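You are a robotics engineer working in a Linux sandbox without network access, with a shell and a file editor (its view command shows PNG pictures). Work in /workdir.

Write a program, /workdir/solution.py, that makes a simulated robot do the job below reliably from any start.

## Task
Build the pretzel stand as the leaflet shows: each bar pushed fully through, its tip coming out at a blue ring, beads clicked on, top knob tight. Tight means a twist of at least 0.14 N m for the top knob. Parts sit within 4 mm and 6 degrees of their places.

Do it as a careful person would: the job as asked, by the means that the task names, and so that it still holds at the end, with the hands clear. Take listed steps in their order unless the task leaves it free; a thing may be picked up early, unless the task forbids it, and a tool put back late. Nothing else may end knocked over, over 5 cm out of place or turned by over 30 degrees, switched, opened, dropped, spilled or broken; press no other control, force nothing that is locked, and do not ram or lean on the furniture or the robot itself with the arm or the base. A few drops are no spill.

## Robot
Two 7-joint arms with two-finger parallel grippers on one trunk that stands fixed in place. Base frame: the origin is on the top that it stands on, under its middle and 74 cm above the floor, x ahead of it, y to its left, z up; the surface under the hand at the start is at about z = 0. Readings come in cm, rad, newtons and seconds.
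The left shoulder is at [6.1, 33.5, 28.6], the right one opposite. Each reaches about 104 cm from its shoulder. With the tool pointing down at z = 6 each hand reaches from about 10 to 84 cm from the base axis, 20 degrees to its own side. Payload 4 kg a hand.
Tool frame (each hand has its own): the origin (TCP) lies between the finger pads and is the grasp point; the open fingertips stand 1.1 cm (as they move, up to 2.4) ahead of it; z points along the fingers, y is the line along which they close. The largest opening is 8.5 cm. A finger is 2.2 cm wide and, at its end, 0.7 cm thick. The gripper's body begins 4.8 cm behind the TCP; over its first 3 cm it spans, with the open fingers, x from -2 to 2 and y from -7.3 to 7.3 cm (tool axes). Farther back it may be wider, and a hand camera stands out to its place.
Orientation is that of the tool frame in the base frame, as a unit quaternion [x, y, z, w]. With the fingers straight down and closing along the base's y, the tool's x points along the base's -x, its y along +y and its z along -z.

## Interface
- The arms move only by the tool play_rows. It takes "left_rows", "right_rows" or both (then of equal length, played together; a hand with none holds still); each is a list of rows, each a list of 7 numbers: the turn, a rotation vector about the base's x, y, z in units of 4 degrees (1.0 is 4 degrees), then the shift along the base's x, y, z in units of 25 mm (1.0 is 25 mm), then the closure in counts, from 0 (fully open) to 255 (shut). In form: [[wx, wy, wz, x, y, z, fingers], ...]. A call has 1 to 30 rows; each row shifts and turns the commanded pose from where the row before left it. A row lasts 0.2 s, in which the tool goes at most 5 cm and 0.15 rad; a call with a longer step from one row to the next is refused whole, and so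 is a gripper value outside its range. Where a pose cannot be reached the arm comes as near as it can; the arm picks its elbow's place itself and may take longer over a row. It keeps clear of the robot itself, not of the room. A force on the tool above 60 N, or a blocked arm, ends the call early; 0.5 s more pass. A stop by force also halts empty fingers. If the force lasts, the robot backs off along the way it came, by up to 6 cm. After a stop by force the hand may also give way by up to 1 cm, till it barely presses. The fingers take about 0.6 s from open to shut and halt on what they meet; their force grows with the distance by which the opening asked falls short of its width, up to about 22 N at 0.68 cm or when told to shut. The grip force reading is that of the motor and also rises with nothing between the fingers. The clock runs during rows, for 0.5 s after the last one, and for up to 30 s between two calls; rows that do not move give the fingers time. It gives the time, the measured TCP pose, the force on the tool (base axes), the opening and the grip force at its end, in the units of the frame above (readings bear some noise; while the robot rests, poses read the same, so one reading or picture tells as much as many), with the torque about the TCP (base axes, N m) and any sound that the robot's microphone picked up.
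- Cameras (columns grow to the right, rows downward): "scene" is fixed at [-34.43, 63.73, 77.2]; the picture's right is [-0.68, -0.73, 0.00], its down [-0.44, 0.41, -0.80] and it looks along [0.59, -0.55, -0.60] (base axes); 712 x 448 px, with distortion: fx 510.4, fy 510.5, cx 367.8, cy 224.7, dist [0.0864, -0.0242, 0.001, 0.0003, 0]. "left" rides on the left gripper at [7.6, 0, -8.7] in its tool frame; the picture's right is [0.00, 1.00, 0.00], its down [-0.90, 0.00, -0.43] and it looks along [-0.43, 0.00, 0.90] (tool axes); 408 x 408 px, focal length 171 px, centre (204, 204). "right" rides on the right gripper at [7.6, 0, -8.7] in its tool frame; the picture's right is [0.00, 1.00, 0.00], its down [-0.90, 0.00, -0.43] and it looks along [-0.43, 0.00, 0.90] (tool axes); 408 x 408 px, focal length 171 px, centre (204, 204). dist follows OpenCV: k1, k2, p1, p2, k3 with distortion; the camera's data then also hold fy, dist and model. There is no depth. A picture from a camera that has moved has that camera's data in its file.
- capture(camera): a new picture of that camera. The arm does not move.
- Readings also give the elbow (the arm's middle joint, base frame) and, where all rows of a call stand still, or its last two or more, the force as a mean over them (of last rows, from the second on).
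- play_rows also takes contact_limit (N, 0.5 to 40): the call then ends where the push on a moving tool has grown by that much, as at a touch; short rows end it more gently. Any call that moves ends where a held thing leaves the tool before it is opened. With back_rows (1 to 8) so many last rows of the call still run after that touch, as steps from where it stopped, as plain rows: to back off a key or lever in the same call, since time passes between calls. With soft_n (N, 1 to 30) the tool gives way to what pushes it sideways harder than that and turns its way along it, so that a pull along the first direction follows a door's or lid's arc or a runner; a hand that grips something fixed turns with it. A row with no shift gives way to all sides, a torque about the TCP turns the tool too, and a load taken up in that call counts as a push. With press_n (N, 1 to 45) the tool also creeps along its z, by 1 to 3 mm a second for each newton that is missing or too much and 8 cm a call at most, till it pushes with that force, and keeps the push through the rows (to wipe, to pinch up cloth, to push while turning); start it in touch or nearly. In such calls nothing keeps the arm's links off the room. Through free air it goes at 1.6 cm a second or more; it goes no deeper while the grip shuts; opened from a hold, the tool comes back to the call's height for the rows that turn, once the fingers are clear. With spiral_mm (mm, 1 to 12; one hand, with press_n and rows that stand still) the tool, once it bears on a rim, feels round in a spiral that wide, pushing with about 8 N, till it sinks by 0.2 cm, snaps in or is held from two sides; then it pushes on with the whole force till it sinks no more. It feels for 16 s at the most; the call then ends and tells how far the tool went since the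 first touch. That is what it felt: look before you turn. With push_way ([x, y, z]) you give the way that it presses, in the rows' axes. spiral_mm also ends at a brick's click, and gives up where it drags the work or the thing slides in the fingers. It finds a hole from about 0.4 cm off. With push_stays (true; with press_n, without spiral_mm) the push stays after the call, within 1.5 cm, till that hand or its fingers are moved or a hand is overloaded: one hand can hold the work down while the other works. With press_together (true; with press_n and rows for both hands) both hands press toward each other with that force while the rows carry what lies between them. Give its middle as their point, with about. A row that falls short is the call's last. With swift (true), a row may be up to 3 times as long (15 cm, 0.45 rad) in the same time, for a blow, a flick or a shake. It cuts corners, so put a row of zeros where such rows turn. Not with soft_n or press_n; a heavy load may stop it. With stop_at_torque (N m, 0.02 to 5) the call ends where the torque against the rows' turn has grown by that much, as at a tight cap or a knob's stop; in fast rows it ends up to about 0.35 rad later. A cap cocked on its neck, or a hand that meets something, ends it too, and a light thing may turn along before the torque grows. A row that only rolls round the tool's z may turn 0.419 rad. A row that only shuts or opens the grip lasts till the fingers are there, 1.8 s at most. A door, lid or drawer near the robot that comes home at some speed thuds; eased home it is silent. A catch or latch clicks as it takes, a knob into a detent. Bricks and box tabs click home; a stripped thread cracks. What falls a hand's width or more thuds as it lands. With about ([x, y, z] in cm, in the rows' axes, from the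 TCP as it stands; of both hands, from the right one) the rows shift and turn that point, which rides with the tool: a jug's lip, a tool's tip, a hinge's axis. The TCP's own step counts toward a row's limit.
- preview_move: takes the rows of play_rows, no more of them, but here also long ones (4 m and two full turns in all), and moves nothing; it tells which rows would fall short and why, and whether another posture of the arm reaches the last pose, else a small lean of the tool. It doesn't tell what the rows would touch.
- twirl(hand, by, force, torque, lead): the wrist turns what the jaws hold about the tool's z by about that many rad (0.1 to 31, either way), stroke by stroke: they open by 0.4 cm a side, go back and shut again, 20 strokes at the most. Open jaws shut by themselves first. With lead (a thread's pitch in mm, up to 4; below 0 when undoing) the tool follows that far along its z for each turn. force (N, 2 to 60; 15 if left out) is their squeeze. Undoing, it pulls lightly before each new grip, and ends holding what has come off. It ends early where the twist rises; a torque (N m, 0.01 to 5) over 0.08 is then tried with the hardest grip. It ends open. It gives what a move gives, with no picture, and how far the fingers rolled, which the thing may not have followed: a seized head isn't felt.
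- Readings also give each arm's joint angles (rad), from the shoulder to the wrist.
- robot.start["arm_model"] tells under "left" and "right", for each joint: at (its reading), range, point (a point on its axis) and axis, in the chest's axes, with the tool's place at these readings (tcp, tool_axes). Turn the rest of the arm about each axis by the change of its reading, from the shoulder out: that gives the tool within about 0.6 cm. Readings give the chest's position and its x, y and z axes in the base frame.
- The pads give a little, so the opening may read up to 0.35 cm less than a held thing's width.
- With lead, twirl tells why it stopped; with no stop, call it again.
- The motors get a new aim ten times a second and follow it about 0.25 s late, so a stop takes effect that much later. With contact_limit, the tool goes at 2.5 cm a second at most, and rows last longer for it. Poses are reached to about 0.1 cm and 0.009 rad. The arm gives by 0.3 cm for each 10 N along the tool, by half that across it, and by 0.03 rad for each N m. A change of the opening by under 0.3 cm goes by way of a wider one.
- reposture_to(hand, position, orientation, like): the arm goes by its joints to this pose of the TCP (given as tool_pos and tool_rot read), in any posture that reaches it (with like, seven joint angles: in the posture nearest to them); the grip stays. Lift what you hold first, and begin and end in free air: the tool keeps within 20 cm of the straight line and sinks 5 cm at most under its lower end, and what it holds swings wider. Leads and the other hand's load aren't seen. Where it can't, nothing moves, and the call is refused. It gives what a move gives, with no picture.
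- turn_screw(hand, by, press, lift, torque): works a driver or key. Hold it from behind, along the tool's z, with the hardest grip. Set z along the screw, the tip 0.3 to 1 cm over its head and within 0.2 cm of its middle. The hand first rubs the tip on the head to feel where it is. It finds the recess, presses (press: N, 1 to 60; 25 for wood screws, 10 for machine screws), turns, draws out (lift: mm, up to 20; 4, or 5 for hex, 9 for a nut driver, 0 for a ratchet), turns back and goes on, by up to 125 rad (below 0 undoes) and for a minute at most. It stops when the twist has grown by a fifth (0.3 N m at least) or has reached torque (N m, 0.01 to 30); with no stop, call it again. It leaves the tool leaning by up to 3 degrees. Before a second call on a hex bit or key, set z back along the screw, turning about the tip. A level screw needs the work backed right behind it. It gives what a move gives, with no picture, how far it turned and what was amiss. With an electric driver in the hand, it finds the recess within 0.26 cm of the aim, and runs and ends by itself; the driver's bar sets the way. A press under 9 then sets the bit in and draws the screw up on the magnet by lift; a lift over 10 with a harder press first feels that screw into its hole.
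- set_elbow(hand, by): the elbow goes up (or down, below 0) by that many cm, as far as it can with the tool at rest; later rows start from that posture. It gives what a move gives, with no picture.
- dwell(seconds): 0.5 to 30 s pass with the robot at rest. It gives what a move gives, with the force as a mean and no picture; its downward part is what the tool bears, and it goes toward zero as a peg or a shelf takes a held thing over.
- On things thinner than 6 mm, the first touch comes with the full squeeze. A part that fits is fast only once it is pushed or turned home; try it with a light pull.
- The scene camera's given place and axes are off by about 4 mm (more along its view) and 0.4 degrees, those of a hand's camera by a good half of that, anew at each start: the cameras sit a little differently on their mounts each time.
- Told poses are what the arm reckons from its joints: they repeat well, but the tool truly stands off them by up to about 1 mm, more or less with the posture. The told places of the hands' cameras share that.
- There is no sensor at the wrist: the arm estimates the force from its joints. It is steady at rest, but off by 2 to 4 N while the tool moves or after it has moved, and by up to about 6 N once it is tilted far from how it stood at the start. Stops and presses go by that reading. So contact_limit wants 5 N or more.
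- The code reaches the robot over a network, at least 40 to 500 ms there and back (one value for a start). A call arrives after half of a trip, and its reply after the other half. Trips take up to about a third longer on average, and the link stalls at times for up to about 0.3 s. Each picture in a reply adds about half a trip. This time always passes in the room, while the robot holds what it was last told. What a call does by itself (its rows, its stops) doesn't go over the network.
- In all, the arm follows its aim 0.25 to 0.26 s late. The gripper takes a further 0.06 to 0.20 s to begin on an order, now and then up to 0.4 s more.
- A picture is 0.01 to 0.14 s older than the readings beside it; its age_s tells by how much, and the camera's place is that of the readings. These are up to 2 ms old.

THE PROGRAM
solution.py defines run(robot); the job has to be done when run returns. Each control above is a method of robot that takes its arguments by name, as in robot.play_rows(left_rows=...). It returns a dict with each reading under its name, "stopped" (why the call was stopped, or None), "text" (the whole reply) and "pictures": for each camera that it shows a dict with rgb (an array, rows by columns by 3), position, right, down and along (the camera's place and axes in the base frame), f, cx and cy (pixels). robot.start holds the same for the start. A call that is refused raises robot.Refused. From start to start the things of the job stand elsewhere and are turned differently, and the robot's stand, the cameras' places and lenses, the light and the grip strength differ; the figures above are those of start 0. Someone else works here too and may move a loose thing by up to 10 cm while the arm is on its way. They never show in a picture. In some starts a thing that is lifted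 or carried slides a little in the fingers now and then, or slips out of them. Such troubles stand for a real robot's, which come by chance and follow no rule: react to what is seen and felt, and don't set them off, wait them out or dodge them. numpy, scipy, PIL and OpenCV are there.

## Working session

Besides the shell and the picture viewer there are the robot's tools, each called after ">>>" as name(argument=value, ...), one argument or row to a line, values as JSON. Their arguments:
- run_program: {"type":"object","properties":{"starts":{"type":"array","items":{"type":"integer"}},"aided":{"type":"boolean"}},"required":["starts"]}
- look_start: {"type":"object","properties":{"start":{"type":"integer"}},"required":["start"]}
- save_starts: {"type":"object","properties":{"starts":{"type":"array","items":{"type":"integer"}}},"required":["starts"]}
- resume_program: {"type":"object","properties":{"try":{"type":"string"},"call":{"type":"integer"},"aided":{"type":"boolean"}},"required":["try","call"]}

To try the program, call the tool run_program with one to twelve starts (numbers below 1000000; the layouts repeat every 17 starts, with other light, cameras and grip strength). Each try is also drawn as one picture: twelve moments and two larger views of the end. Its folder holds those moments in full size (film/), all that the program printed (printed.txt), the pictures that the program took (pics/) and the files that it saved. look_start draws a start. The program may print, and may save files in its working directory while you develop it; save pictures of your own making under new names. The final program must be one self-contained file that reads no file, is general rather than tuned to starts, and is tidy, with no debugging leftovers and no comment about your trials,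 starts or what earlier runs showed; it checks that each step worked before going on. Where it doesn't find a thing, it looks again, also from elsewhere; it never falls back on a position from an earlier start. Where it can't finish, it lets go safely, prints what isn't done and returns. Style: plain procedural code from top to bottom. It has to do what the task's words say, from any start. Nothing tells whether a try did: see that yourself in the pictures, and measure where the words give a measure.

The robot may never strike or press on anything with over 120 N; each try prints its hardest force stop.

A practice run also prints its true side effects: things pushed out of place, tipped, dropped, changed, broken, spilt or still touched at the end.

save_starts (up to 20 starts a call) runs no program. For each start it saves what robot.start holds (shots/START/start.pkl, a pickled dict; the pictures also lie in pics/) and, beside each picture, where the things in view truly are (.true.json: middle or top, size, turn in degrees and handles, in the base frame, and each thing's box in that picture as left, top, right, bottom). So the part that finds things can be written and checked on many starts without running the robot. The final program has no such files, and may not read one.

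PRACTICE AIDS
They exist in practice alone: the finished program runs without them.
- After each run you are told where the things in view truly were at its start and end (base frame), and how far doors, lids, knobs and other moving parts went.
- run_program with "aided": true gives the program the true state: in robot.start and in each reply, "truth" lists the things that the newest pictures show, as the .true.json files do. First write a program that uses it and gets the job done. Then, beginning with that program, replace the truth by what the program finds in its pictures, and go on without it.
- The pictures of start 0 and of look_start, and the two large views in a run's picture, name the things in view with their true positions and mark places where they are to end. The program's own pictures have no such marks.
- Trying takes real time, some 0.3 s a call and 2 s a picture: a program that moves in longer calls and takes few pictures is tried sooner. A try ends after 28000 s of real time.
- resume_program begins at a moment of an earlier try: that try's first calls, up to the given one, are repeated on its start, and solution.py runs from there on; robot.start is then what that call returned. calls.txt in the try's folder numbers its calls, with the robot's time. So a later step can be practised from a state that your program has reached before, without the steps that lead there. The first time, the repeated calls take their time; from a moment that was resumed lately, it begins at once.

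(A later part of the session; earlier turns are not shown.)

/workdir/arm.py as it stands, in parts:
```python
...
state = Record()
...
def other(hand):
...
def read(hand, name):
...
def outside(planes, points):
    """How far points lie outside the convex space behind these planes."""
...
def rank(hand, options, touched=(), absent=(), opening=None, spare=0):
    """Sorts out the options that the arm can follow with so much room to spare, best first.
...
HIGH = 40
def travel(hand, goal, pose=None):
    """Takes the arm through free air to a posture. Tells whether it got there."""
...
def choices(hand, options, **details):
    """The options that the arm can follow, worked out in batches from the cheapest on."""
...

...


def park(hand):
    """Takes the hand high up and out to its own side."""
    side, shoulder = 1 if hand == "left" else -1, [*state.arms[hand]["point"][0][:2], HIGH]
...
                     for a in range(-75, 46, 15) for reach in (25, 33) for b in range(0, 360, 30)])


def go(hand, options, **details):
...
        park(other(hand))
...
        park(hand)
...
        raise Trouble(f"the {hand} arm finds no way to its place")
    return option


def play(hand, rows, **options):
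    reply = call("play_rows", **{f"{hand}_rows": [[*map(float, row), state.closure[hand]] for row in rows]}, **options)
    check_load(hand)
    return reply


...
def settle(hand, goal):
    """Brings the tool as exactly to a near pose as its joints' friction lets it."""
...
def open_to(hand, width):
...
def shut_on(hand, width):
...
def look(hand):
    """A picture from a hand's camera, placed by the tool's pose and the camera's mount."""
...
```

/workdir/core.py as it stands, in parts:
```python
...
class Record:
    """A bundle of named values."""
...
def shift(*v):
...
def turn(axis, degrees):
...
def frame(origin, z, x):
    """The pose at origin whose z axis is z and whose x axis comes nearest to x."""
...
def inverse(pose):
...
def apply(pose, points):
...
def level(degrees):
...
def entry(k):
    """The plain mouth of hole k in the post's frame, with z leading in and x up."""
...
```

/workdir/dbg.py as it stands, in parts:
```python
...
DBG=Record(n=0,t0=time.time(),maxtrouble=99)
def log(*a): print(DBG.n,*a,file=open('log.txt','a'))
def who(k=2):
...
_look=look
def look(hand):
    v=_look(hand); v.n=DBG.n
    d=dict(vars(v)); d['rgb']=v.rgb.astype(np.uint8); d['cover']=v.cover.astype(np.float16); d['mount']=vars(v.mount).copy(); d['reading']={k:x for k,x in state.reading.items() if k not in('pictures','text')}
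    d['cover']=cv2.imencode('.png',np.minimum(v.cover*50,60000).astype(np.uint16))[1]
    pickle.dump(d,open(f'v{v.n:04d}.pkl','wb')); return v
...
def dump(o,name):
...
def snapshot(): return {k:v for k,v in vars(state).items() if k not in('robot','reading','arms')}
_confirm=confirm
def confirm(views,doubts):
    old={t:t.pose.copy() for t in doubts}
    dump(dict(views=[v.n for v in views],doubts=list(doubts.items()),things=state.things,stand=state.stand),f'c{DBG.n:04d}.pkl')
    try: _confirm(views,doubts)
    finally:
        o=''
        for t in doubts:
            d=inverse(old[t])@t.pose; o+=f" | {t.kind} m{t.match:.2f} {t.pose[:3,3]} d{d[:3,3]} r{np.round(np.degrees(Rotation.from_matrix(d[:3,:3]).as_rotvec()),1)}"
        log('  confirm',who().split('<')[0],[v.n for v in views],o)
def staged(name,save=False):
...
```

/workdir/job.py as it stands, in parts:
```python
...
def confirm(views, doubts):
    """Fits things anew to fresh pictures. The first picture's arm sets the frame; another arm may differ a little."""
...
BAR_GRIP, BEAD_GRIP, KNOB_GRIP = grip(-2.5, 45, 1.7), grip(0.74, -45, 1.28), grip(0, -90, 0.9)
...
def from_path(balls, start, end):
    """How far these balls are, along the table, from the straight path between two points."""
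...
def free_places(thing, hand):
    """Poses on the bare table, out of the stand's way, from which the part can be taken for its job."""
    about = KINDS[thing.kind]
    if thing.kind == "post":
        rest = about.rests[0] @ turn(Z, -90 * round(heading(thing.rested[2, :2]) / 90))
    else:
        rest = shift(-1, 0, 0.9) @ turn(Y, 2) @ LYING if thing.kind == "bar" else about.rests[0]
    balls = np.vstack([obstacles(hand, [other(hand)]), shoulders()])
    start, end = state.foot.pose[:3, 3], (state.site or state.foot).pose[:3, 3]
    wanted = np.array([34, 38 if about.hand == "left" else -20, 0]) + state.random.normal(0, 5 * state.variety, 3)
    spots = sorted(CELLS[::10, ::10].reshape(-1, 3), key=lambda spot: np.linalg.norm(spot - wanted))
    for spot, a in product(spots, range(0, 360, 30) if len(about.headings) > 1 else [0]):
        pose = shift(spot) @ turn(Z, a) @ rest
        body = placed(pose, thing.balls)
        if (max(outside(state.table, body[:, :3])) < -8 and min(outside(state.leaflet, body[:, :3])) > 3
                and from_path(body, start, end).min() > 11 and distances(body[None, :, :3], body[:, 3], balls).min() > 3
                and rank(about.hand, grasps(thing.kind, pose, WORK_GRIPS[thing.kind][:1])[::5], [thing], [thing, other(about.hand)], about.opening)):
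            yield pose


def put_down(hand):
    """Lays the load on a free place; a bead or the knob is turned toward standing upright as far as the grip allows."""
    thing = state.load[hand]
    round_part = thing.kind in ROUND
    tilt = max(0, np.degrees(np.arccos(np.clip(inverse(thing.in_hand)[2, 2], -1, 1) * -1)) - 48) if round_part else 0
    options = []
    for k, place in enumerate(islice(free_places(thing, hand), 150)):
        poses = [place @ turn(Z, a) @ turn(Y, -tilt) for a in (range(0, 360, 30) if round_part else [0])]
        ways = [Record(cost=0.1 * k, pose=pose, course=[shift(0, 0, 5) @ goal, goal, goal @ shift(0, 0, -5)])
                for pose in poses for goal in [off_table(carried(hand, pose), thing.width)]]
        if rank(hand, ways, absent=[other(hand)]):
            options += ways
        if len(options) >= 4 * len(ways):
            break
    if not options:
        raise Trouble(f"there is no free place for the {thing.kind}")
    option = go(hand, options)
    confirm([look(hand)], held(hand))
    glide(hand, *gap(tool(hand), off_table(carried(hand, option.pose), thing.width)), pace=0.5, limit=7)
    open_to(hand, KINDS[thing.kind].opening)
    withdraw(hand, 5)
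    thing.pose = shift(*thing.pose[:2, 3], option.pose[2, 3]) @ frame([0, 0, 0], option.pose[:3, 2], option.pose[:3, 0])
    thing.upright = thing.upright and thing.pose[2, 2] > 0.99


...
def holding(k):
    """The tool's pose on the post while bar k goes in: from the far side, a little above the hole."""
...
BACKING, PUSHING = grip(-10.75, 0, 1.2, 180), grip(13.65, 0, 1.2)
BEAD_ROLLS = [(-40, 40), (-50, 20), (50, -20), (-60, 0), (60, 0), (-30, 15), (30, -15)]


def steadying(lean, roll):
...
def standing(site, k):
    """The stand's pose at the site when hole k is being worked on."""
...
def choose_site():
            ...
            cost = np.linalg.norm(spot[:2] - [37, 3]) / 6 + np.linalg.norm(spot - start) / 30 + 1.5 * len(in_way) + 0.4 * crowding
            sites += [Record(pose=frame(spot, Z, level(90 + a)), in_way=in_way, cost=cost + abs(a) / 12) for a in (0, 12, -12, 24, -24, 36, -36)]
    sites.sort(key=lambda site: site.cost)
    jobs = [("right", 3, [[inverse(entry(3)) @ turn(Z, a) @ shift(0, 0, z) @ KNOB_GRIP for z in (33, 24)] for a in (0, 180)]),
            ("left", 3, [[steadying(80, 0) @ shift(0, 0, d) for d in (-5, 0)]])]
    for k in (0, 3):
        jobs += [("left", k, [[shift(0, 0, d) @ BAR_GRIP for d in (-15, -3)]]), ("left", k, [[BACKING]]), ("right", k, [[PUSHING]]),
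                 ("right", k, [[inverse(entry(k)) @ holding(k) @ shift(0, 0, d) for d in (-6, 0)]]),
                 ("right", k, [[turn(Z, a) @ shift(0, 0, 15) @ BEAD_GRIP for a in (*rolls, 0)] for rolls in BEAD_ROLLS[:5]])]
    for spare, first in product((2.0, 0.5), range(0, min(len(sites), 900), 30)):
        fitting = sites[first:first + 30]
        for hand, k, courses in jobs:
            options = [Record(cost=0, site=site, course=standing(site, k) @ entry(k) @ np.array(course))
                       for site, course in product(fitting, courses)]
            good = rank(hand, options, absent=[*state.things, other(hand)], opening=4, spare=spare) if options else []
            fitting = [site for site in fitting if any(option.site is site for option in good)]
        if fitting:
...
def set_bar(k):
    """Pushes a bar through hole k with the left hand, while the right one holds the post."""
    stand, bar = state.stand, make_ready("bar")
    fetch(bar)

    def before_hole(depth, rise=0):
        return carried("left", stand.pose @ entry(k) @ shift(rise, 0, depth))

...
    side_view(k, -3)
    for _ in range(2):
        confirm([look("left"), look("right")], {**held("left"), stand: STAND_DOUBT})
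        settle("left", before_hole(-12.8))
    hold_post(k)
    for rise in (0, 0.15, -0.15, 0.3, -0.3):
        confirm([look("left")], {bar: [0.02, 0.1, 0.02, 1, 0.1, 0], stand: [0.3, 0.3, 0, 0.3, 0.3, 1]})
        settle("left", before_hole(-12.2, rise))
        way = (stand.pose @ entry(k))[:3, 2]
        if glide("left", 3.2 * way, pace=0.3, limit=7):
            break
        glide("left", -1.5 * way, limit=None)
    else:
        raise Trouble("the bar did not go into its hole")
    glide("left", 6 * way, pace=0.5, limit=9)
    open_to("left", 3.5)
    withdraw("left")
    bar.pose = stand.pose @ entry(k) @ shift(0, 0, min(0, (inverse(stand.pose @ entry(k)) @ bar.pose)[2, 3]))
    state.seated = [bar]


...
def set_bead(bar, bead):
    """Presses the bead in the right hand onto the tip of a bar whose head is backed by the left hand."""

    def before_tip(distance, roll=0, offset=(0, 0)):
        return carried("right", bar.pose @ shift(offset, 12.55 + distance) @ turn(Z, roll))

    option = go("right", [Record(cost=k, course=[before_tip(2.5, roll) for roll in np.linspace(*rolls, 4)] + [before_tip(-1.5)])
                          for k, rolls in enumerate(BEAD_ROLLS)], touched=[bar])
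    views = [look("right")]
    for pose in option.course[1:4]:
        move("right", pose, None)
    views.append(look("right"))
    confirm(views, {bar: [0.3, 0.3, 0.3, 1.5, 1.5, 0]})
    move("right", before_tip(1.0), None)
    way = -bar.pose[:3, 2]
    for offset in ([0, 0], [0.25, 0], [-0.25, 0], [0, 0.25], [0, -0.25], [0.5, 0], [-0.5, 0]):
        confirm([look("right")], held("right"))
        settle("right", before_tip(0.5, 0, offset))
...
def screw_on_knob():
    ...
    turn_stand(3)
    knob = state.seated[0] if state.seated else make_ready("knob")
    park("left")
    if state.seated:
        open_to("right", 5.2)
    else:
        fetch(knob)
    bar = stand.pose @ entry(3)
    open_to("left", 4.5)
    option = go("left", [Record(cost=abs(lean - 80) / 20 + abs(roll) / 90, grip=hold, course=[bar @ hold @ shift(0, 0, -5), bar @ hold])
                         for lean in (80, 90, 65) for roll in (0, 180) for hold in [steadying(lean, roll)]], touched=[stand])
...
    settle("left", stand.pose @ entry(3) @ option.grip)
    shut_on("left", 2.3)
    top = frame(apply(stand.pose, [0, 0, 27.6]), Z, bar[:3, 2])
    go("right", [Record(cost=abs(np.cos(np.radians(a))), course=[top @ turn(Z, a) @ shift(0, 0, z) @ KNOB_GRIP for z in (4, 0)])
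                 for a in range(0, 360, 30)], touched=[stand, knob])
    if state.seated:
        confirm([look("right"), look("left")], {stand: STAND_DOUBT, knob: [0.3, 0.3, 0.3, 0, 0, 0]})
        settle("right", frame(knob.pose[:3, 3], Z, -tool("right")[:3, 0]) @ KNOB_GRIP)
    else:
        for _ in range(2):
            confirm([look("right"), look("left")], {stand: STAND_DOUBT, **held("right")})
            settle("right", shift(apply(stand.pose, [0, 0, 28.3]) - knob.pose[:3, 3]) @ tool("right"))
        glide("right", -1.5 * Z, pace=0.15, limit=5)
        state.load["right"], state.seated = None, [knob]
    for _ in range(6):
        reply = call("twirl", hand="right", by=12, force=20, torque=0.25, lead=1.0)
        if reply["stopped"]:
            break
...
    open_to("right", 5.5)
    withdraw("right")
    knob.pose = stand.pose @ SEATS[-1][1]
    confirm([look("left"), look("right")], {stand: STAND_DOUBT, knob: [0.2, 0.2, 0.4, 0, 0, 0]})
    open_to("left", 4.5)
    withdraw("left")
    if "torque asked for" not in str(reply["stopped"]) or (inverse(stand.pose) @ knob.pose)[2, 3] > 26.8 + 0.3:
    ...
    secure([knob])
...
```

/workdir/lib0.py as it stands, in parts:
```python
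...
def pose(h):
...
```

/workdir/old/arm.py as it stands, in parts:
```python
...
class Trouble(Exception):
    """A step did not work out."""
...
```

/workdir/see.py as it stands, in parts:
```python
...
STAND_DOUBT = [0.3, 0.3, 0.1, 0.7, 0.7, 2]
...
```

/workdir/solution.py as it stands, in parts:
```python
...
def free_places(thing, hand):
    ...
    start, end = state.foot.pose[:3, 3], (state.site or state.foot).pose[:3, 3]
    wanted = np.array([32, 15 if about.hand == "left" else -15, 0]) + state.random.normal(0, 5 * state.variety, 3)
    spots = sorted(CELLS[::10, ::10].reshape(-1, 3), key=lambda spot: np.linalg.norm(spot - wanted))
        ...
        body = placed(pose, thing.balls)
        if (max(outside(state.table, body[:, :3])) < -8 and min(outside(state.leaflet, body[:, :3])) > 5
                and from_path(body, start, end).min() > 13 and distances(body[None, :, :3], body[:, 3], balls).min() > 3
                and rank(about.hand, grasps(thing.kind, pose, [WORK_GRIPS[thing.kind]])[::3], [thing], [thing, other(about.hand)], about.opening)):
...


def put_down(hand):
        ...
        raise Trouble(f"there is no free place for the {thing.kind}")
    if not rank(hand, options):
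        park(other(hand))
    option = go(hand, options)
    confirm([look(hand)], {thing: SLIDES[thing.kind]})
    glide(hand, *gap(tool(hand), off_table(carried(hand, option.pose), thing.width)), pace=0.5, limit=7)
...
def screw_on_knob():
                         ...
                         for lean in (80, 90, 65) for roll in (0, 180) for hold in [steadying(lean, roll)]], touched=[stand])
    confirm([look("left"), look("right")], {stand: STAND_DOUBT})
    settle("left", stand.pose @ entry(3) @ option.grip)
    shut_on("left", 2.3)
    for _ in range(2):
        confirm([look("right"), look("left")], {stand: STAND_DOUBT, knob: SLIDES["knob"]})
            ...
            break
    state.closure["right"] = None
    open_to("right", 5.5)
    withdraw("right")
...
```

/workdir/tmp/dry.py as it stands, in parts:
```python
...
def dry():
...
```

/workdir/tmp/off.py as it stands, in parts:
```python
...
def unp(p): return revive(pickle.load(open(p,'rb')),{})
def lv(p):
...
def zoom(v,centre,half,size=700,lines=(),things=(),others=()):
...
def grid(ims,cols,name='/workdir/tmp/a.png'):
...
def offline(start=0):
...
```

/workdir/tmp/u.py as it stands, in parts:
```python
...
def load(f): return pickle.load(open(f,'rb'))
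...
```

```bash
cd /workdir && python3 - <<'EOF'
def rep(a,b):
    global s
    assert s.count(a)>=1,a
    s=s.replace(a,b)
s=open('arm.py').read()
a=s.index('def go(hand'); b=s.index('def play(')
s=s[:a]+'''def try_to_go(hand, options, **details):
    """Takes the arm to the start of the best option that it can follow, and returns that option, or None."""
    return next((option for option in islice(choices(hand, options, **details), 6) if travel(hand, option.posture, option.course[0])), None)


def park(hand):
    """Takes the hand high up and out to its own side."""
    side, shoulder = 1 if hand == "left" else -1, [*state.arms[hand]["point"][0][:2], HIGH]
    try_to_go(hand, [Record(cost=abs(a - 15) / 10 + reach / 8, course=[frame(shoulder + reach * level(side * a), -Z, level(b))])
                     for a in range(-75, 46, 15) for reach in (25, 33) for b in range(0, 360, 30)])


def go(hand, options, **details):
    """Like try_to_go, but if need be an idle other arm makes room, or the way leads over the parking place."""
    option = try_to_go(hand, options, **details)
    if not option and state.closure[other(hand)] < 255:
        park(other(hand))
        option = try_to_go(hand, options, **details)
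    if not option and any(choices(hand, options, **details)):
        park(hand)
        option = try_to_go(hand, options, **details)
    if not option:
        raise Trouble(f"the {hand} arm finds no way to its place")
    return option


'''+s[b:]
open('arm.py','w').write(s)
s=open('job.py').read()
rep('''    if not rank(hand, options):
        park(other(hand))
    option = go(hand, options)
''','''    option = go(hand, options)
''')
rep('''    options = [Record(cost=0, course=[before_hole(depth) for depth in (-15, -9, -3)])]
    if not rank("left", options, [stand]):
        park("right")
    go("left", options, touched=[stand])
''','''    go("left", [Record(cost=0, course=[before_hole(depth) for depth in (-15, -9, -3)])], touched=[stand])
''')
rep('''np.array([32, 15 if about.hand == "left" else -15, 0])''','''np.array([34, 38 if about.hand == "left" else -20, 0])''')
rep('min(outside(state.leaflet, body[:, :3])) > 5','min(outside(state.leaflet, body[:, :3])) > 3')
rep('from_path(body, start, end).min() > 13','from_path(body, start, end).min() > 11')
a=s.index('    top = frame(apply(stand.pose, [0, 0, 27.6])'); b=s.index('    open_to("left", 4.5)\n    option = go("left", [Record(cost=abs(lean - 80)')
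blk=s[a:b]; s=s[:a]+s[b:]
rep('''    confirm([look("left"), look("right")], {stand: STAND_DOUBT})
    settle("left", stand.pose @ entry(3) @ option.grip)
    shut_on("left", 2.3)
''','''    confirm([look("left")], {stand: STAND_DOUBT})
    settle("left", stand.pose @ entry(3) @ option.grip)
    shut_on("left", 2.3)
'''+blk)
rep('''    state.closure["right"] = None
''','''    state.closure["right"] = 0
''')
open('job.py','w').write(s)
EOF
cat > tmp/d4.py <<'EOF'
__name__='x'
exec(open('/workdir/tmp/dry.py').read())
s=int(sys.argv[1]); offline(s); vars(state).update(pickle.load(open(f'/workdir/tmp/found{s}.pkl','rb'))); D=dry()
jobs = [("right", 3, [[inverse(entry(3)) @ turn(Z, a) @ shift(0, 0, z) @ KNOB_GRIP for z in (33, 24)] for a in (0, 180)]),
        ("left", 3, [[steadying(80, 0) @ shift(0, 0, d) for d in (-5, 0)]])]
for k in (0, 3):
    jobs += [("left", k, [[shift(0, 0, d) @ BAR_GRIP for d in (-15, -3)]]), ("left", k, [[BACKING]]), ("right", k, [[PUSHING]]),
             ("right", k, [[turn(Z, a) @ shift(0, 0, 15) @ BEAD_GRIP for a in (*rolls, 0)] for rolls in BEAD_ROLLS]),
             ("right", k, [[inverse(entry(k)) @ holding(k) @ shift(0, 0, d) for d in (-6, 0)]])]
for h in (102,90,78,66):
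  xs=range(42,22,-2); ys=range(28,8,-2)
  sites=[Record(pose=frame([x,y,3],Z,level(h)),bad='') for x in xs for y in ys]
  for j,(hand,k,courses) in enumerate(jobs):
    options = [Record(cost=0, site=site, course=standing(site, k) @ entry(k) @ np.array(course)) for site in sites for course in courses]
    good = {option.site for option in rank(hand, options, absent=[*state.things, other(hand)], opening=4, spare=0.5)}
    for t in sites:
        if t not in good: t.bad+='KSbkpehBKPEH'[j]
  print('h',h,' '.join(f'{y:4d}' for y in ys))
  for i,x in enumerate(xs): print(f'{x:4d}',' '.join(f"{(t.bad or '.')[:4]:>4}" for t in sites[i*len(ys):(i+1)*len(ys)]))
EOF
export OMP_NUM_THREADS=1 OPENBLAS_NUM_THREADS=1; python3 tmp/dry.py 4 9 8 13 > tmp/o1.txt 2>&1 & python3 tmp/d4.py 10; wait; cat tmp/o1.txt
```

```text
h 102   28   26   24   22   20   18   16   14   12   10
  42  KeE  KeE KehE KehE KehE KehE ehEH ehEH ehEH pehP
  40  KeE  KeE  KeE KehE KehE KehE ehEH ehEH ehEH ehEH
  38  KeE  KeE  KeE  KeE KehE ehEH ehEH ehEH ehEH ehEH
  36  KeE  KeE  KeE  KeE  KeE ehEH ehEH ehEH ehEH ehEH
  34   Ke  KeE  KeE  KeE   eE   eE ehEH ehEH behE behE
  32   Ke  KeE  KeE  KeE   eE   eE  beE behE behE behE
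  30  KeE  KeE  KeE   eE   eE  beE  beE  beE behE Sbeh
  28    K  KeE  KeE   eE  beE  beE  beE  beE SbeE Sbeh
  26    K    K  keE bkeE bkeE bkeE  beE SbeE SbeE SbeE
  24   Kk  Kke   ke bkeE bkeE bkeE Sbke Sbke Sbke SbeB
h 90   28   26   24   22   20   18   16   14   12   10
  42  KeE  KeE  KeE  KeE  KeE KehE ehEH ehEH ehEH ehEH
  40  KeE  KeE  KeE  KeE  KeE  KeE ehEH ehEH ehEH ehEH
  38  KeE  KeE  KeE  KeE  KeE   eE   eE ehEH ehEH ehEH
  36  KeE  KeE  KeE  KeE  KeE   eE   eE   eE ehEH ehEH
  34    K  KeE  KeE  KeE   eE   eE   eE   eE   eE ehEH
  32    K    K  KeE  KeE   eE   eE   eE   eE   eE   eE
  30   Ke   Ke   Ke   eE   eE   eE   eE   eE   eE   eE
  28    K   Ke   Ke    e   eE   eE   eE   eE   eE  beE
  26    K    K    e   eE   eE   eE   eE  beE  beE  beE
  24    K    K    e   eE   eE   eE  beE  beE  beE beEH
h 78   28   26   24   22   20   18   16   14   12   10
  42   Ke   Ke   Ke   Ke  KeE  KeE   eE   eE ehEH ehEH
  40   Ke   Ke   Ke   Ke  KeE  KeE   eE   eE   eE ehEH
  38   Ke   Ke   Ke  KeE  KeE   eE   eE   eE   eE   eE
  36   Ke   Ke   Ke   Ke  KeE   eE   eE   eE   eE   eE
  34    K   Ke   Ke   Ke    e   eE   eE   eE   eE   eE
  32    K    K   Ke   Ke    e   eE   eE   eE   eE   eE
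  30   Ke   Ke   Ke    e    e   eE   eE   eE   eE  eEH
  28    K    K   Ke    e    e   eE   eE   eE   eE  eEH
  26    K   Ke    e    e    e   eE   eE   eE  eEH  eEH
  24    K   Ke    e    e    e   eE   eE   eE  eEH ehEH
h 66   28   26   24   22   20   18   16   14   12   10
  42   KS  KSe    K   Ke   Ke   Ke   eE   eE   eE   eE
  40  KSe  KSe   Ke   Ke   Ke   Ke   eE   eE   eE   eE
  38  KSe   Ke   Ke   Ke   Ke    e    e   eE   eE   eE
  36  KSe   Ke   Ke    K   Ke    e    e   eE   eE   eE
  34   Ke   Ke    K   Ke    e    e    e   eE   eE   eE
  32    K    K    K   Ke    e    e   eE   eE   eE  eEH
  30    K    K   Ke    e    e    e   eE   eE  eEH  eEH
  28    K    K   Ke    e    e    e  eEH  eEH  eEH ehEH
  26    K    K    e    e    e   eE  eEH  eEH  eEH ehEH
  24   Ke   Ke    e    e    e   eE   eE  eEH  eEH ehEH
   !! row short left [ 0.62  0.83 -0.07  0.34  0.05  1.98  2.5 ] ['<module>', 'glide', '<genexpr>']
  - shift_aside ['bar'] 452 7
4 OK site (array([33. ,  1.9]), 90) calls 504 t 871 cpu 11
  - shift_aside ['bar'] 433 18
  - shift_aside ['knob'] 827 22
9 OK site (array([35.1,  1.9]), 90) calls 525 t 923 cpu 12
  - shift_aside ['bar'] 453 30
  - shift_aside ['bar'] 647 34
8 OK site (array([33. ,  1.9]), 90) calls 516 t 893 cpu 13
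   !! row short left [ 0.57  0.84 -0.26  0.28  0.21  2.03  2.49] ['<module>', 'glide', '<genexpr>']
  - shift_aside ['bar'] 460 52
  - shift_aside ['bar'] 652 54
13 OK site (array([33. ,  1.9]), 90) calls 519 t 902 cpu 21
```

```bash
cd /workdir && python3 - <<'EOF'
def rep(a,b):
    global s
    assert s.count(a)>=1,a
    s=s.replace(a,b)
s=open('job.py').read()
rep('''BEAD_ROLLS = [(-40, 40), (-50, 20), (50, -20), (-60, 0), (60, 0), (-30, 15), (30, -15)]
''','')
rep('''[[turn(Z, a) @ shift(0, 0, 15) @ BEAD_GRIP for a in (*rolls, 0)] for rolls in BEAD_ROLLS[:5]]''','''[[shift(0, 0, 15) @ BEAD_GRIP]]''')
a=s.index('    option = go("right", [Record(cost=k, course=[before_tip(2.5, roll)'); b=s.index('    views = [look("right")]\n    for pose in option')
s=s[:a]+'''    option = go("right", [Record(cost=abs(b - a - 75) / 10 + abs(a + b) / 60,
                                 course=[*[before_tip(2.5, roll) for roll in np.linspace(a, b, 4)], before_tip(-1.5)])
                          for a, b in product(range(-60, 1, 15), range(0, 61, 15))], touched=[bar])
'''+s[b:]
open('job.py','w').write(s)
EOF
export OMP_NUM_THREADS=1 OPENBLAS_NUM_THREADS=1; (timeout 570 python3 tmp/dry.py 0 1 2 3 4 5 6 7 8 > tmp/o1.txt 2>&1 &  timeout 570 python3 tmp/dry.py 9 10 11 12 13 14 15 16 > tmp/o2.txt 2>&1; wait); cat tmp/o1.txt tmp/o2.txt | grep -v 'row short'
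```

```text
0 OK site (array([37.2,  1.9]), 90) calls 485 t 848 cpu 13
  - shift_aside ['knob'] 812 26
1 OK site (array([35.1,  1.9]), 90) calls 516 t 908 cpu 15
2 OK site (array([37.2,  4. ]), 90) calls 504 t 917 cpu 18
3 OK site (array([37.2, -0.2]), 90) calls 490 t 877 cpu 11
  - shift_aside ['bar'] 452 63
4 OK site (array([33. ,  1.9]), 90) calls 497 t 858 cpu 13
5 OK site (array([35.1,  1.9]), 90) calls 492 t 868 cpu 13
  - shift_aside ['knob'] 788 98
6 OK site (array([37.2,  6.1]), 90) calls 506 t 880 cpu 16
7 OK site (array([35.1, -2.3]), 90) calls 493 t 879 cpu 12
  - shift_aside ['bar'] 450 120
  - shift_aside ['bar'] 642 124
8 OK site (array([33. ,  1.9]), 90) calls 511 t 886 cpu 18
  - shift_aside ['bar'] 433 8
  - shift_aside ['knob'] 817 14
9 OK site (array([35.1,  1.9]), 90) calls 521 t 910 cpu 16
  - shift_aside ['post'] 4 16
10 OK site (array([30.9, 20.8]), 90) calls 510 t 913 cpu 29
  - shift_aside ['post'] 5 45
  - shift_aside ['knob'] 887 60
11 OK site (array([37.2,  4. ]), 90) calls 539 t 972 cpu 16
12 OK site (array([37.2,  4. ]), 90) calls 496 t 898 cpu 18
  - shift_aside ['bar'] 457 91
  - shift_aside ['bar'] 649 95
13 OK site (array([33. ,  1.9]), 90) calls 514 t 893 cpu 21
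14 OK site (array([37.2,  4. ]), 90) calls 513 t 944 cpu 15
15 OK site (array([37.2,  1.9]), 90) calls 490 t 870 cpu 15
16 OK site (array([35.1,  1.9]), 90) calls 495 t 877 cpu 12
```

```bash
cd /workdir && python3 - <<'EOF'
s=open('dbg.py').read()
s=s.replace('''        log('  confirm',who()''','''            e=truth_error(t,views)
            if e is not None: o+=f" E{e}"
        log('  confirm',who()''')
s=s.replace('''_confirm=confirm''','''MID={'post':11.85,'bar':0.93,'foot':-1.5,'bead':0,'knob':0}
def truth_error(t,views):
    c=apply(t.pose,[0,0,MID[t.kind]]); cand=[np.array(x['centre']) for x in (views[-1].truth or []) if x['name'].split()[-1]==t.kind and 'centre' in x]
    if cand: return np.round(min((c-x for x in cand),key=np.linalg.norm),2)
_confirm=confirm''')
s=s.replace('v=_look(hand); v.n=DBG.n','v=_look(hand); v.n=DBG.n; v.truth=state.reading.get("truth")')
s+='''class Stop(Exception): pass
_let_go=let_go
def let_go():
    if state.troubles>DBG.maxtrouble: dump(snapshot(),f'state{DBG.n:04d}.pkl'); raise Stop()
    _let_go()
_run=run
def run(robot):
    try: _run(robot)
    except Stop: log('STOPPED')
    except Exception: log(traceback.format_exc()); dump(snapshot(),f'state{DBG.n:04d}.pkl')
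    log('END t',state.reading['t'],'cpu',round(time.process_time()),'real',round(time.time()-DBG.t0),'troubles',state.troubles)
'''
open('dbg.py','w').write(s)
EOF
echo 'DBG.maxtrouble=0' > t1.py; ./mk.sh core.py arm.py see.py job.py dbg.py t1.py
```

```text
built
```

>>> run_program(
  starts=[0,2,3,5],
  aided=true,
)

```text
start 0: the program ran to its end; ended at 355 s after 184 calls; force stops 0; side effects: ps bead1 is still touched; picture: runs/028_start0/film.png
truly, at the start (base frame, cm): round foot middle [17.7, -1.7, 1.5], turned -162.0 degrees; square post middle [47.1, -15.6, 1.5], turned -71.0 degrees; hanging bar middle [20.7, 25.3, 2.0], turned -177.0 degrees; hanging bar middle [25.7, 25.5, 2.0], turned 3.0 degrees; hanging bar middle [30.9, 25.8, 2.0], turned 3.0 degrees; hanging bar middle [36.1, 26.0, 2.0], turned 3.0 degrees; end bead middle [31.1, -10.7, 1.1], turned 108.0 degrees; end bead middle [20.5, -30.7, 1.1], turned 48.0 degrees; end bead middle [12.7, -24.9, 1.1], turned 81.0 degrees; end bead middle [14.6, -34.6, 1.1], turned -177.0 degrees; top knob middle [35.6, -31.7, 1.8], turned -75.0 degrees; leaflet middle [56.2, 36.7, 13.3], turned -91.0 degrees; bar rest middle [28.4, 26.1, 1.0], turned -87.0 degrees
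truly, at the end (base frame, cm): round foot middle [37.4, 1.5, 1.5], turned -92.0 degrees; square post middle [37.4, 1.5, 14.9], turned -91.0 degrees; hanging bar middle [20.7, 25.3, 2.0], turned -177.0 degrees; hanging bar middle [25.7, 25.5, 2.0], turned 3.0 degrees; hanging bar middle [30.9, 25.8, 2.0], turned 3.0 degrees; hanging bar middle [37.4, 4.3, 13.4], turned -22.0 degrees; end bead middle [37.1, -11.9, 13.5], turned -179.0 degrees; end bead middle [20.5, -30.7, 1.1], turned 48.0 degrees; end bead middle [12.7, -24.9, 1.1], turned 81.0 degrees; end bead middle [14.6, -34.6, 1.1], turned -177.0 degrees; top knob middle [35.6, -31.7, 1.8], turned -75.0 degrees; bar rest middle [28.4, 26.1, 1.0], turned -87.0 degrees; leaflet middle [56.2, 36.7, 13.3], turned -91.0 degrees
Trouble: the bar is not where it was expected.

start 2: the program ran to its end; ended at 385 s after 194 calls; force stops 0; side effects: ps bead3 is still touched; picture: runs/028_start2/film.png
truly, at the start (base frame, cm): round foot middle [20.3, 14.4, 1.5], turned 0.0 degrees; square post middle [42.9, 2.6, 1.5], turned -110.0 degrees; hanging bar middle [18.4, 37.1, 2.0], turned 174.0 degrees; hanging bar middle [23.4, 36.6, 2.0], turned -6.0 degrees; hanging bar middle [28.6, 36.0, 2.0], turned -6.0 degrees; hanging bar middle [33.7, 35.4, 2.0], turned -6.0 degrees; end bead middle [14.5, -5.7, 1.1], turned -14.0 degrees; end bead middle [21.5, -18.4, 1.1], turned 100.0 degrees; end bead middle [32.6, -17.5, 1.1], turned -66.0 degrees; end bead middle [16.4, -22.2, 1.1], turned 153.0 degrees; top knob middle [29.1, -6.5, 1.8], turned 60.0 degrees; leaflet middle [59.2, 48.2, 13.3], turned -83.0 degrees; bar rest middle [26.1, 36.7, 1.0], turned -96.0 degrees
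truly, at the end (base frame, cm): round foot middle [37.1, 3.6, 1.5], turned 178.0 degrees; square post middle [37.1, 3.6, 14.9], turned -91.0 degrees; hanging bar middle [18.3, 37.1, 2.0], turned 174.0 degrees; hanging bar middle [23.4, 36.6, 2.0], turned -6.0 degrees; hanging bar middle [28.5, 36.0, 2.0], turned -6.0 degrees; hanging bar middle [37.1, 6.3, 13.4], turned -21.0 degrees; end bead middle [14.5, -5.7, 1.1], turned -14.0 degrees; end bead middle [21.5, -18.4, 1.1], turned 100.0 degrees; end bead middle [36.9, -10.1, 13.7], turned 155.0 degrees; top knob middle [29.1, -6.5, 1.8], turned 60.0 degrees; bar rest middle [26.1, 36.7, 1.0], turned -96.0 degrees; leaflet middle [59.2, 48.2, 13.3], turned -83.0 degrees
Trouble: the bar is not where it was expected.

start 3: the program ran to its end; ended at 235 s after 139 calls; force stops 0; side effects: ps bar4 is still touched; picture: runs/028_start3/film.png
truly, at the start (base frame, cm): round foot middle [16.1, -7.3, 1.5], turned 166.0 degrees; square post middle [43.5, -17.0, 1.5], turned -79.0 degrees; hanging bar middle [26.1, 24.9, 2.0], turned -172.0 degrees; hanging bar middle [31.1, 25.5, 2.0], turned 7.0 degrees; hanging bar middle [36.2, 26.2, 2.0], turned 7.0 degrees; hanging bar middle [41.4, 26.9, 2.0], turned 7.0 degrees; end bead middle [35.3, -12.6, 1.1], turned -44.0 degrees; end bead middle [33.1, -34.2, 1.1], turned -35.0 degrees; end bead middle [18.1, -30.4, 1.1], turned 19.0 degrees; end bead middle [38.3, -40.8, 1.1], turned 19.0 degrees; top knob middle [32.6, -23.8, 1.8], turned -135.0 degrees; bar rest middle [33.7, 26.3, 1.0], turned -83.0 degrees; leaflet middle [60.1, 33.0, 13.3], turned -94.0 degrees
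truly, at the end (base frame, cm): round foot middle [35.2, 1.8, 1.5], turned -91.0 degrees; square post middle [35.2, 1.8, 14.9], turned -90.0 degrees; hanging bar middle [26.0, 24.9, 2.0], turned -172.0 degrees; hanging bar middle [31.0, 25.5, 2.0], turned 8.0 degrees; hanging bar middle [36.2, 26.2, 2.0], turned 8.0 degrees; hanging bar middle [37.0, 14.2, 14.3], turned 8.0 degrees; end bead middle [35.3, -12.6, 1.1], turned -44.0 degrees; end bead middle [33.1, -34.2, 1.1], turned -35.0 degrees; end bead middle [18.1, -30.4, 1.1], turned 19.0 degrees; end bead middle [38.3, -40.8, 1.1], turned 19.0 degrees; top knob middle [32.6, -23.8, 1.8], turned -135.0 degrees; bar rest middle [33.6, 26.3, 1.0], turned -82.0 degrees; leaflet middle [60.1, 33.0, 13.3], turned -94.0 degrees
Trouble: the bar is not where it was expected.

start 5: the program ran to its end; ended at 370 s after 208 calls; force stops 0; side effects: ps bead3 is still touched; picture: runs/028_start5/film.png
truly, at the start (base frame, cm): round foot middle [22.4, -11.7, 1.5], turned 149.0 degrees; square post middle [46.0, -24.0, 1.5], turned -96.0 degrees; hanging bar middle [20.0, 29.3, 2.0], turned 148.0 degrees; hanging bar middle [24.3, 26.6, 2.0], turned -32.0 degrees; hanging bar middle [28.7, 23.9, 2.0], turned -32.0 degrees; hanging bar middle [33.1, 21.1, 2.0], turned -32.0 degrees; end bead middle [22.4, -26.7, 1.1], turned -87.0 degrees; end bead middle [24.3, -31.8, 1.1], turned 175.0 degrees; end bead middle [34.2, -44.0, 1.1], turned -102.0 degrees; end bead middle [28.2, -39.0, 1.1], turned 149.0 degrees; top knob middle [38.2, -22.7, 1.8], turned -75.0 degrees; leaflet middle [57.6, 28.2, 13.3], turned -85.0 degrees
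truly, at the end (base frame, cm): round foot middle [35.1, 1.7, 1.5], turned -92.0 degrees; square post middle [35.1, 1.7, 14.9], turned -90.0 degrees; hanging bar middle [20.0, 29.3, 2.0], turned 148.0 degrees; hanging bar middle [24.3, 26.6, 2.0], turned -32.0 degrees; hanging bar middle [28.7, 23.9, 2.0], turned -32.0 degrees; hanging bar middle [35.2, 5.0, 13.4], turned -8.0 degrees; end bead middle [22.4, -26.7, 1.1], turned -87.0 degrees; end bead middle [24.3, -31.8, 1.1], turned 175.0 degrees; end bead middle [35.0, -11.8, 13.5], turned -3.0 degrees; end bead middle [28.2, -39.0, 1.1], turned 149.0 degrees; top knob middle [38.2, -22.7, 1.8], turned -75.0 degrees; bar rest middle [26.8, 25.6, 1.0], turned -122.0 degrees; leaflet middle [57.6, 28.2, 13.3], turned -85.0 degrees
Trouble: the bar is not where it was expected.
```

```bash
cd /workdir && cut -c1-250 runs/028_start0/log.txt; echo; tail -8 runs/028_start3/log.txt | cut -c1-250; tail -22 runs/028_start0/calls.log | cut -c1-230
```

```text
4 == let_go t 4.8 cpu 1 real 11
5 == survey t 9.0 cpu 1 real 15
28   found True foot[17.6,-1.7,3.0]m0.75 post[42.9,-4.6,1.9]m0.56 bar[36.1,26.7,2.9]m0.85 bar[20.9,26.0,2.8]m0.88 bar[25.9,26.2,2.9]m0.85 bar[31.0,26.6,2.8]m0.79 knob[35.7,-31.9,1.8]m0.69 bead[14.4,-34.6,1.0]m0.68 bead[20.4,-30.7,1.0]m0.71 bead[12.5,
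52   found True foot[17.6,-1.7,3.0]m0.96 post[42.8,-4.4,2.0]m0.84 bar[36.1,26.9,2.5]m1.00 bar[30.9,26.7,2.4]m0.99 bar[20.8,26.1,2.6]m0.97 bar[25.8,26.3,2.6]m0.99 knob[35.7,-31.7,1.8]m0.80 bead[14.6,-34.5,1.1]m0.73 bead[20.6,-30.6,1.1]m0.81 bead[12.7,
52 == set_post t 94.1 cpu 28 real 177
58   confirm pick [58]  | post m0.92 [42.92 -4.48  1.83] d[-0.15 -0.09  0.09] r[ 0.1 -0.4 -0. ] E[0.04 0.04 0.25]
66   confirm pick [66]  | post m0.93 [42.87 -4.37  7.33] d[-0.41  0.04 -0.11] r[0.1 1.9 0.1] E[-0.01  0.16  0.2 ]
74   confirm set_post [73, 74]  | post m0.80 [17.61 -1.69 10.04] d[ 0.   -0.02  0.04] r[-0.7 -0.7 -0.1] E[ 0.05  0.17 -0.01] | foot m1.00 [17.61 -1.69  2.98] d[-0.02  0.03 -0.02] r[-0.1  0.2 -0. ] E[-0.1   0.01 -0.02]
77   confirm set_post [76, 77]  | post m0.85 [17.73 -1.71  5.85] d[ 0.07  0.   -0.1 ] r[ 0.3 -0.3  0. ] E[ 0.06  0.08 -0.1 ] | foot m0.97 [17.69 -1.7   2.99] d[ 0.07 -0.04  0.01] r[ 0.1  0.2 -0.1] E[-0.02 -0.   -0.01]
81   ! glide<set_post<build r F [1.2, 0.6, 3.4] {'stopped': "stopped in row 12 (right hand): the force on the tool changed by as much as was asked; the commanded pose now lies on
85   confirm set_post [84, 85]  | post m0.80 [17.58 -1.7   3.06] d[-0.1   0.03  0.07] r[ 0.2 -0.4  0.4] E[-0.11  0.06  0.01] | foot m1.00 [17.63 -1.66  3.  ] d[-0.04  0.05  0.01] r[ 0. -0.  0.] E[-0.08  0.04 -0.  ]
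85 == slide_stand t 163.8 cpu 29 real 318
85   site [37.2  1.9] 90 []
88   confirm find_foot [88]  | foot m1.00 [17.65 -1.72  3.  ] d[ 0.01 -0.06 -0.  ] r[ 0.  0. -0.] E[-0.06 -0.02 -0.  ]
98   confirm find_foot [98]  | foot m0.98 [37.33  1.9   3.  ] d[0.11 0.03 0.  ] r[0. 0. 0.] E[ 0.03 -0.   -0.  ]
98 == build_level 0 t 192.9 cpu 31 real 372
98 - turn_stand 0 t 192.9 cpu 31 real 372
108 - set_bar 0 t 217.5 cpu 31 real 426
113   confirm pick [113]  | bar m0.95 [36.07 26.96  2.36] d[-0.1  -0.   -0.09] r[ 0.2  0.  -0. ] E[0.02 0.03 0.36]
121   confirm pick [121]  | bar m1.00 [36.03 27.01  7.95] d[-0.41 -0.03 -0.02] r[-0.6 -1.7  0. ] E[-0.03 -0.02  0.22]
129   confirm set_bar [128, 129]  | bar m0.92 [37.35 18.47 13.43] d[-0.09  0.   -0.07] r[-0.1  0.5  0. ] E[-0.05  0.14  0.13] | post m0.93 [37.34  1.69  3.02] d[-0.21 -0.01  0.02] r[-0.1 -0.1 -0.7] E[-0.08 -0.04 -0.03]
134   confirm set_bar [133, 134]  | bar m0.91 [37.55 15.94 13.46] d[-0.04  0.01  0.03] r[ 0.2  0.2 -0. ] E[0.04 0.11 0.07] | post m0.93 [37.37  1.69  3.02] d[-0.   -0.02 -0.  ] r[ 0.1 -0.   0. ] E[-0.04 -0.04 -0.03]
146   confirm set_bar [146]  | bar m1.00 [37.54 15.97 13.54] d[-0.  0.  0.] r[ 0.  0. -0.] E[0.02 0.04 0.04] | post m1.00 [37.25  1.68  3.02] d[-0.01  0.11 -0.  ] r[-0.1  0.   0. ] E[-0.07 -0.04 -0.03]
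151 - push_along left 6 t 288.1 cpu 33 real 585
161   ! glide<push_along<build_level l F [-1.0, 0.8, 0.2] {'stopped': "stopped in row 15 (left hand): the force on the tool changed by as much as was asked; the commanded pose now lies on 
170   confirm pick [170]  | bead m1.00 [ 31.   -10.67   1.05] d[-0.04  0.02 -0.01] r[-0. -0.  0.] E[-0.1   0.03 -0.05]
176   confirm pick [176]  | bead m0.77 [ 31.02 -10.68   7.05] d[-0.02  0.   -0.03] r[ 0. -0.  0.] E[ 0.02  0.02 -0.05]
176 - set_bead bar bead t 339.5 cpu 34 real 727
184   confirm set_bead [180, 184]  | bar m0.00 [37.25  3.16 13.52] d[-0.  0. -0.] r[ 0. -0.  0.] E[-0.16 -2.07  0.12]
184 TROUBLE the bar is not where it was expected ['set_bead:1320', 'confirm:1545', 'confirm:914']
184 STOPPED
184 END t 354.9 cpu 35 real 769 troubles 1

116 - set_bar 0 t 201.4 cpu 33 real 424
121   confirm pick [121]  | bar m0.96 [41.4  27.81  2.51] d[-0.03 -0.07 -0.31] r[ 0.2 -0.1  0. ] E[ 0.13 -0.01  0.49]
128   confirm pick [128]  | bar m0.98 [41.44 27.86  8.5 ] d[ 0.03 -0.04 -0.1 ] r[-0.2 -0.6 -0. ] E[0.17 0.14 0.56]
136   confirm set_bar [135, 136]  | bar m0.56 [34.64 19.23 12.85] d[-0.74  0.55 -0.82] r[-0.   2.5 -0.1] E[-0.36  0.9  -0.21] | post m0.54 [35.41  2.32  3.1 ] d[ 0.41 -0.11  0.02] r[-0.7 -2.4 -6.7] E[0.03 0.03 0.03]
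139   confirm set_bar [138, 139]  | bar m0.33 [37.19 16.65 13.53] d[-0.73 -0.31 -0.56] r[-3.7  3.2 -0.1] E[ 0.03  1.54 -0.76] | post m0.78 [35.44  1.83  3.12] d[-0.49 -0.09  0.04] r[0.2 2.4 6. ] E[0.13 0.04 0.07]
139 TROUBLE the bar is not where it was expected ['set_bar:1278', 'confirm:1545', 'confirm:914']
139 STOPPED
139 END t 234.1 cpu 35 real 487 troubles 1
159 try_to_go<go<push_along l 309.1 [37.44, 18.86, 14.77] F [1.6, 1.6, 1.2] T [-0.22, 0.21, 0.13] op 0.0 q [0.42, 0.31, 0.0, 2.08, 0.01, 0.75, -1.99]  
160 glide<move<settle l 310.4 [37.41, 17.7, 14.78] F [1.4, 1.4, 2.1] T [-0.2, 0.18, 0.11] op 0.0 q [0.45, 0.32, -0.0, 2.06, 0.01, 0.76, -2.02] {'contact_limit': 15} 
161 glide<push_along<build_level l 314.2 [37.42, 16.05, 14.74] F [-1.0, 0.8, 0.2] T [-0.1, -0.19, 0.17] op 0.0 q [0.5, 0.34, -0.0, 2.04, 0.01, 0.77, -2.07] {'contact_limit': 6} {'stopped': "stopped in row 15 (left hand): the force
162 glide<build_level<build l 315.1 [37.41, 16.29, 14.74] F [0.6, 1.5, -0.8] T [-0.31, 0.04, 0.1] op 0.0 q [0.48, 0.33, -0.01, 2.04, 0.0, 0.77, -2.05]  
163 open_to<build_level<build r 316.5 [37.3, 0.14, 16.95] F [-2.2, -1.1, 2.6] T [-0.26, -0.48, 0.09] op 5.49 q [0.28, 0.45, -0.08, 2.2, -1.39, 0.71, -0.72]  
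164 glide<withdraw<build_level r 319.7 [37.25, -4.17, 21.17] F [-1.5, 0.9, 2.1] T [-0.51, -0.31, -0.07] op 5.49 q [0.21, 0.32, -0.01, 2.2, -1.18, 0.84, -0.87] {'contact_limit': 15} 
165 open_to<pick<fetch r 321.2 [37.27, -4.19, 21.16] F [-1.4, 0.5, 2.9] T [-0.5, -0.28, -0.07] op 3.95 q [0.21, 0.32, -0.01, 2.2, -1.18, 0.84, -0.87]  
166 try_to_go<go<pick r 322.9 [44.64, -12.36, 26.41] F [-2.3, -0.5, 0.0] T [-0.07, -0.52, -0.09] op 3.95 q [-0.02, 0.19, -0.0, 2.18, -1.2, 0.83, -1.02]  
167 try_to_go<go<pick r 325.4 [27.5, -6.58, 17.9] F [2.3, 0.9, 3.5] T [-0.36, -0.06, 0.18] op 3.95 q [0.4, 0.36, 0.01, 2.08, -0.66, 1.0, -1.48]  
168 try_to_go<go<pick r 327.9 [20.16, -13.19, 13.19] F [2.0, 0.4, 3.6] T [0.04, 0.17, -0.19] op 3.95 q [0.84, 0.53, 0.04, 1.97, -0.13, 1.18, -1.94]  
169 try_to_go<go<pick r 331.2 [28.5, -6.24, 6.92] F [0.1, -2.0, 0.9] T [0.41, 0.16, -0.05] op 3.95 q [1.34, 0.85, 0.04, 1.78, 0.54, 1.18, -2.74]  
171 glide<move<pick r 333.8 [29.65, -8.39, 4.48] F [0.2, -1.2, 2.2] T [0.44, 0.43, -0.13] op 3.95 q [1.33, 0.89, 0.06, 1.84, 0.57, 1.08, -2.77] {'contact_limit': 15} 
172 glide<move<settle r 335.7 [30.49, -9.83, 2.73] F [-0.8, -0.6, 2.2] T [0.41, 0.13, -0.01] op 3.95 q [1.31, 0.92, 0.08, 1.87, 0.6, 1.02, -2.79] {'contact_limit': 15} 
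173 glide<move<settle r 336.6 [30.57, -9.9, 2.63] F [-0.8, -0.8, 1.7] T [0.53, 0.21, -0.08] op 3.95 q [1.31, 0.92, 0.08, 1.87, 0.6, 1.01, -2.79] {'contact_limit': 15} 
174 open_to<shut_on<pick r 338.0 [30.57, -9.9, 2.63] F [-0.7, -0.8, 1.6] T [0.54, 0.18, -0.08] op 2.24 q [1.31, 0.92, 0.08, 1.87, 0.6, 1.01, -2.79]  
175 glide<pick<fetch r 339.5 [30.58, -9.89, 8.66] F [-1.8, -1.1, 2.0] T [0.53, 0.01, -0.13] op 2.24 q [1.29, 0.78, 0.06, 1.88, 0.58, 1.13, -2.72]  
177 try_to_go<go<set_bead r 342.7 [25.66, -24.06, 24.22] F [-0.1, 0.6, 1.5] T [0.38, 0.3, -0.21] op 2.24 q [1.26, 0.33, -0.16, 2.24, 0.64, 1.43, -2.24]  
178 try_to_go<go<set_bead r 346.0 [24.37, -19.12, 19.51] F [0.7, 0.2, 2.3] T [-0.22, -0.21, -0.09] op 2.24 q [0.48, 0.76, 0.09, 1.7, -0.2, 1.74, -1.92]  
179 try_to_go<go<set_bead r 348.6 [37.85, -13.56, 13.91] F [-2.6, 1.0, 3.4] T [-0.7, -0.77, 0.03] op 2.24 q [-0.04, 0.98, 0.02, 1.64, -0.76, 1.6, -1.54]  
181 glide<move<set_bead r 351.0 [37.58, -13.47, 14.22] F [0.2, 0.1, 1.8] T [-0.38, -0.38, 0.11] op 2.24 q [-0.06, 0.74, -0.0, 1.89, -0.8, 1.28, -1.22]  
182 glide<move<set_bead r 353.0 [37.12, -13.49, 14.35] F [-2.0, 0.9, 2.7] T [-0.47, -0.58, 0.05] op 2.24 q [-0.13, 0.55, -0.07, 2.17, -0.99, 0.93, -0.77]  
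183 glide<move<set_bead r 354.9 [36.87, -13.44, 14.34] F [-1.6, -0.8, 1.2] T [-0.2, -0.39, 0.01] op 2.24 q [-0.27, 0.48, -0.22, 2.47, -1.55, 0.7, 0.08]  
```

```bash
cd /workdir && cat > tmp/cv.py <<'EOF'
# usage: cv.py run n [half] : shows the confirm's inputs (top) and refit (bottom)
exec(open('/workdir/tmp/off.py').read())
def loadc(run,n):
    offline(0); c=unp(f'/workdir/runs/{run}/c{n:04d}.pkl'); vs=[lv(f'/workdir/runs/{run}/v{k:04d}.pkl') for k in c['views']]
    for v in vs: v.mount=next(w.mount for w in vs if w.hand==v.hand)
    state.things,state.stand=c['things'],c['stand']; return vs,dict(c['doubts'])
if __name__=='__main__':
    vs,doubts=loadc(sys.argv[1],int(sys.argv[2])); half=float(sys.argv[3]) if len(sys.argv)>3 else 0
    th=list(doubts); c=apply(th[0].pose,[0,0,float(sys.argv[4]) if len(sys.argv)>4 else 0]); S=500 if len(vs)>1 else 600
    def show(v):
        if half: return zoom(v,c,half,S,things=th,others=state.things)
        return zoom(v,apply(v.pose,[0,0,10]),10*204/v.focal,S,things=th,others=state.things)
    ims=[show(v) for v in vs]
    try: confirm(vs,doubts)
    except Trouble as e: print(e)
    print([(t.kind,round(t.match,2),t.pose[:3,3]) for t in th])
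    grid(ims+[show(v) for v in vs],max(2,len(vs)))
EOF
python3 tmp/cv.py 028_start3 136; grep -A12 'slide_stand' runs/028_start3/log.txt | cut -c1-200
```

```text
[('bar', np.float64(0.53), array([34.95, 19.19, 12.98])), ('post', np.float64(0.54), array([35.4 ,  2.36,  3.1 ]))]
93 == slide_stand t 150.9 cpu 31 real 319
93   site [35.1  1.9] 90 []
99   confirm find_foot [99]  | foot m0.98 [16.4  -7.29  3.07] d[ 0.01 -0.04  0.  ] r[0. 0. 0.] E[ 0.2  -0.09  0.07]
106   confirm find_foot [106]  | foot m0.95 [35.3   1.91  3.07] d[-0.  -0.1  0. ] r[ 0.  0. -0.] E[ 0.2  -0.09  0.07]
106 == build_level 0 t 179.5 cpu 33 real 375
106 - turn_stand 0 t 179.5 cpu 33 real 375
116 - set_bar 0 t 201.4 cpu 33 real 424
121   confirm pick [121]  | bar m0.96 [41.4  27.81  2.51] d[-0.03 -0.07 -0.31] r[ 0.2 -0.1  0. ] E[ 0.13 -0.01  0.49]
128   confirm pick [128]  | bar m0.98 [41.44 27.86  8.5 ] d[ 0.03 -0.04 -0.1 ] r[-0.2 -0.6 -0. ] E[0.17 0.14 0.56]
136   confirm set_bar [135, 136]  | bar m0.56 [34.64 19.23 12.85] d[-0.74  0.55 -0.82] r[-0.   2.5 -0.1] E[-0.36  0.9  -0.21] | post m0.54 [35.41  2.32  3.1 ] d[ 0.41 -0.11  0.02] r[-0.7 -2.4 -6.7] E[
139   confirm set_bar [138, 139]  | bar m0.33 [37.19 16.65 13.53] d[-0.73 -0.31 -0.56] r[-3.7  3.2 -0.1] E[ 0.03  1.54 -0.76] | post m0.78 [35.44  1.83  3.12] d[-0.49 -0.09  0.04] r[0.2 2.4 6. ] E[0.1
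139 TROUBLE the bar is not where it was expected ['set_bar:1278', 'confirm:1545', 'confirm:914']
139 STOPPED
```

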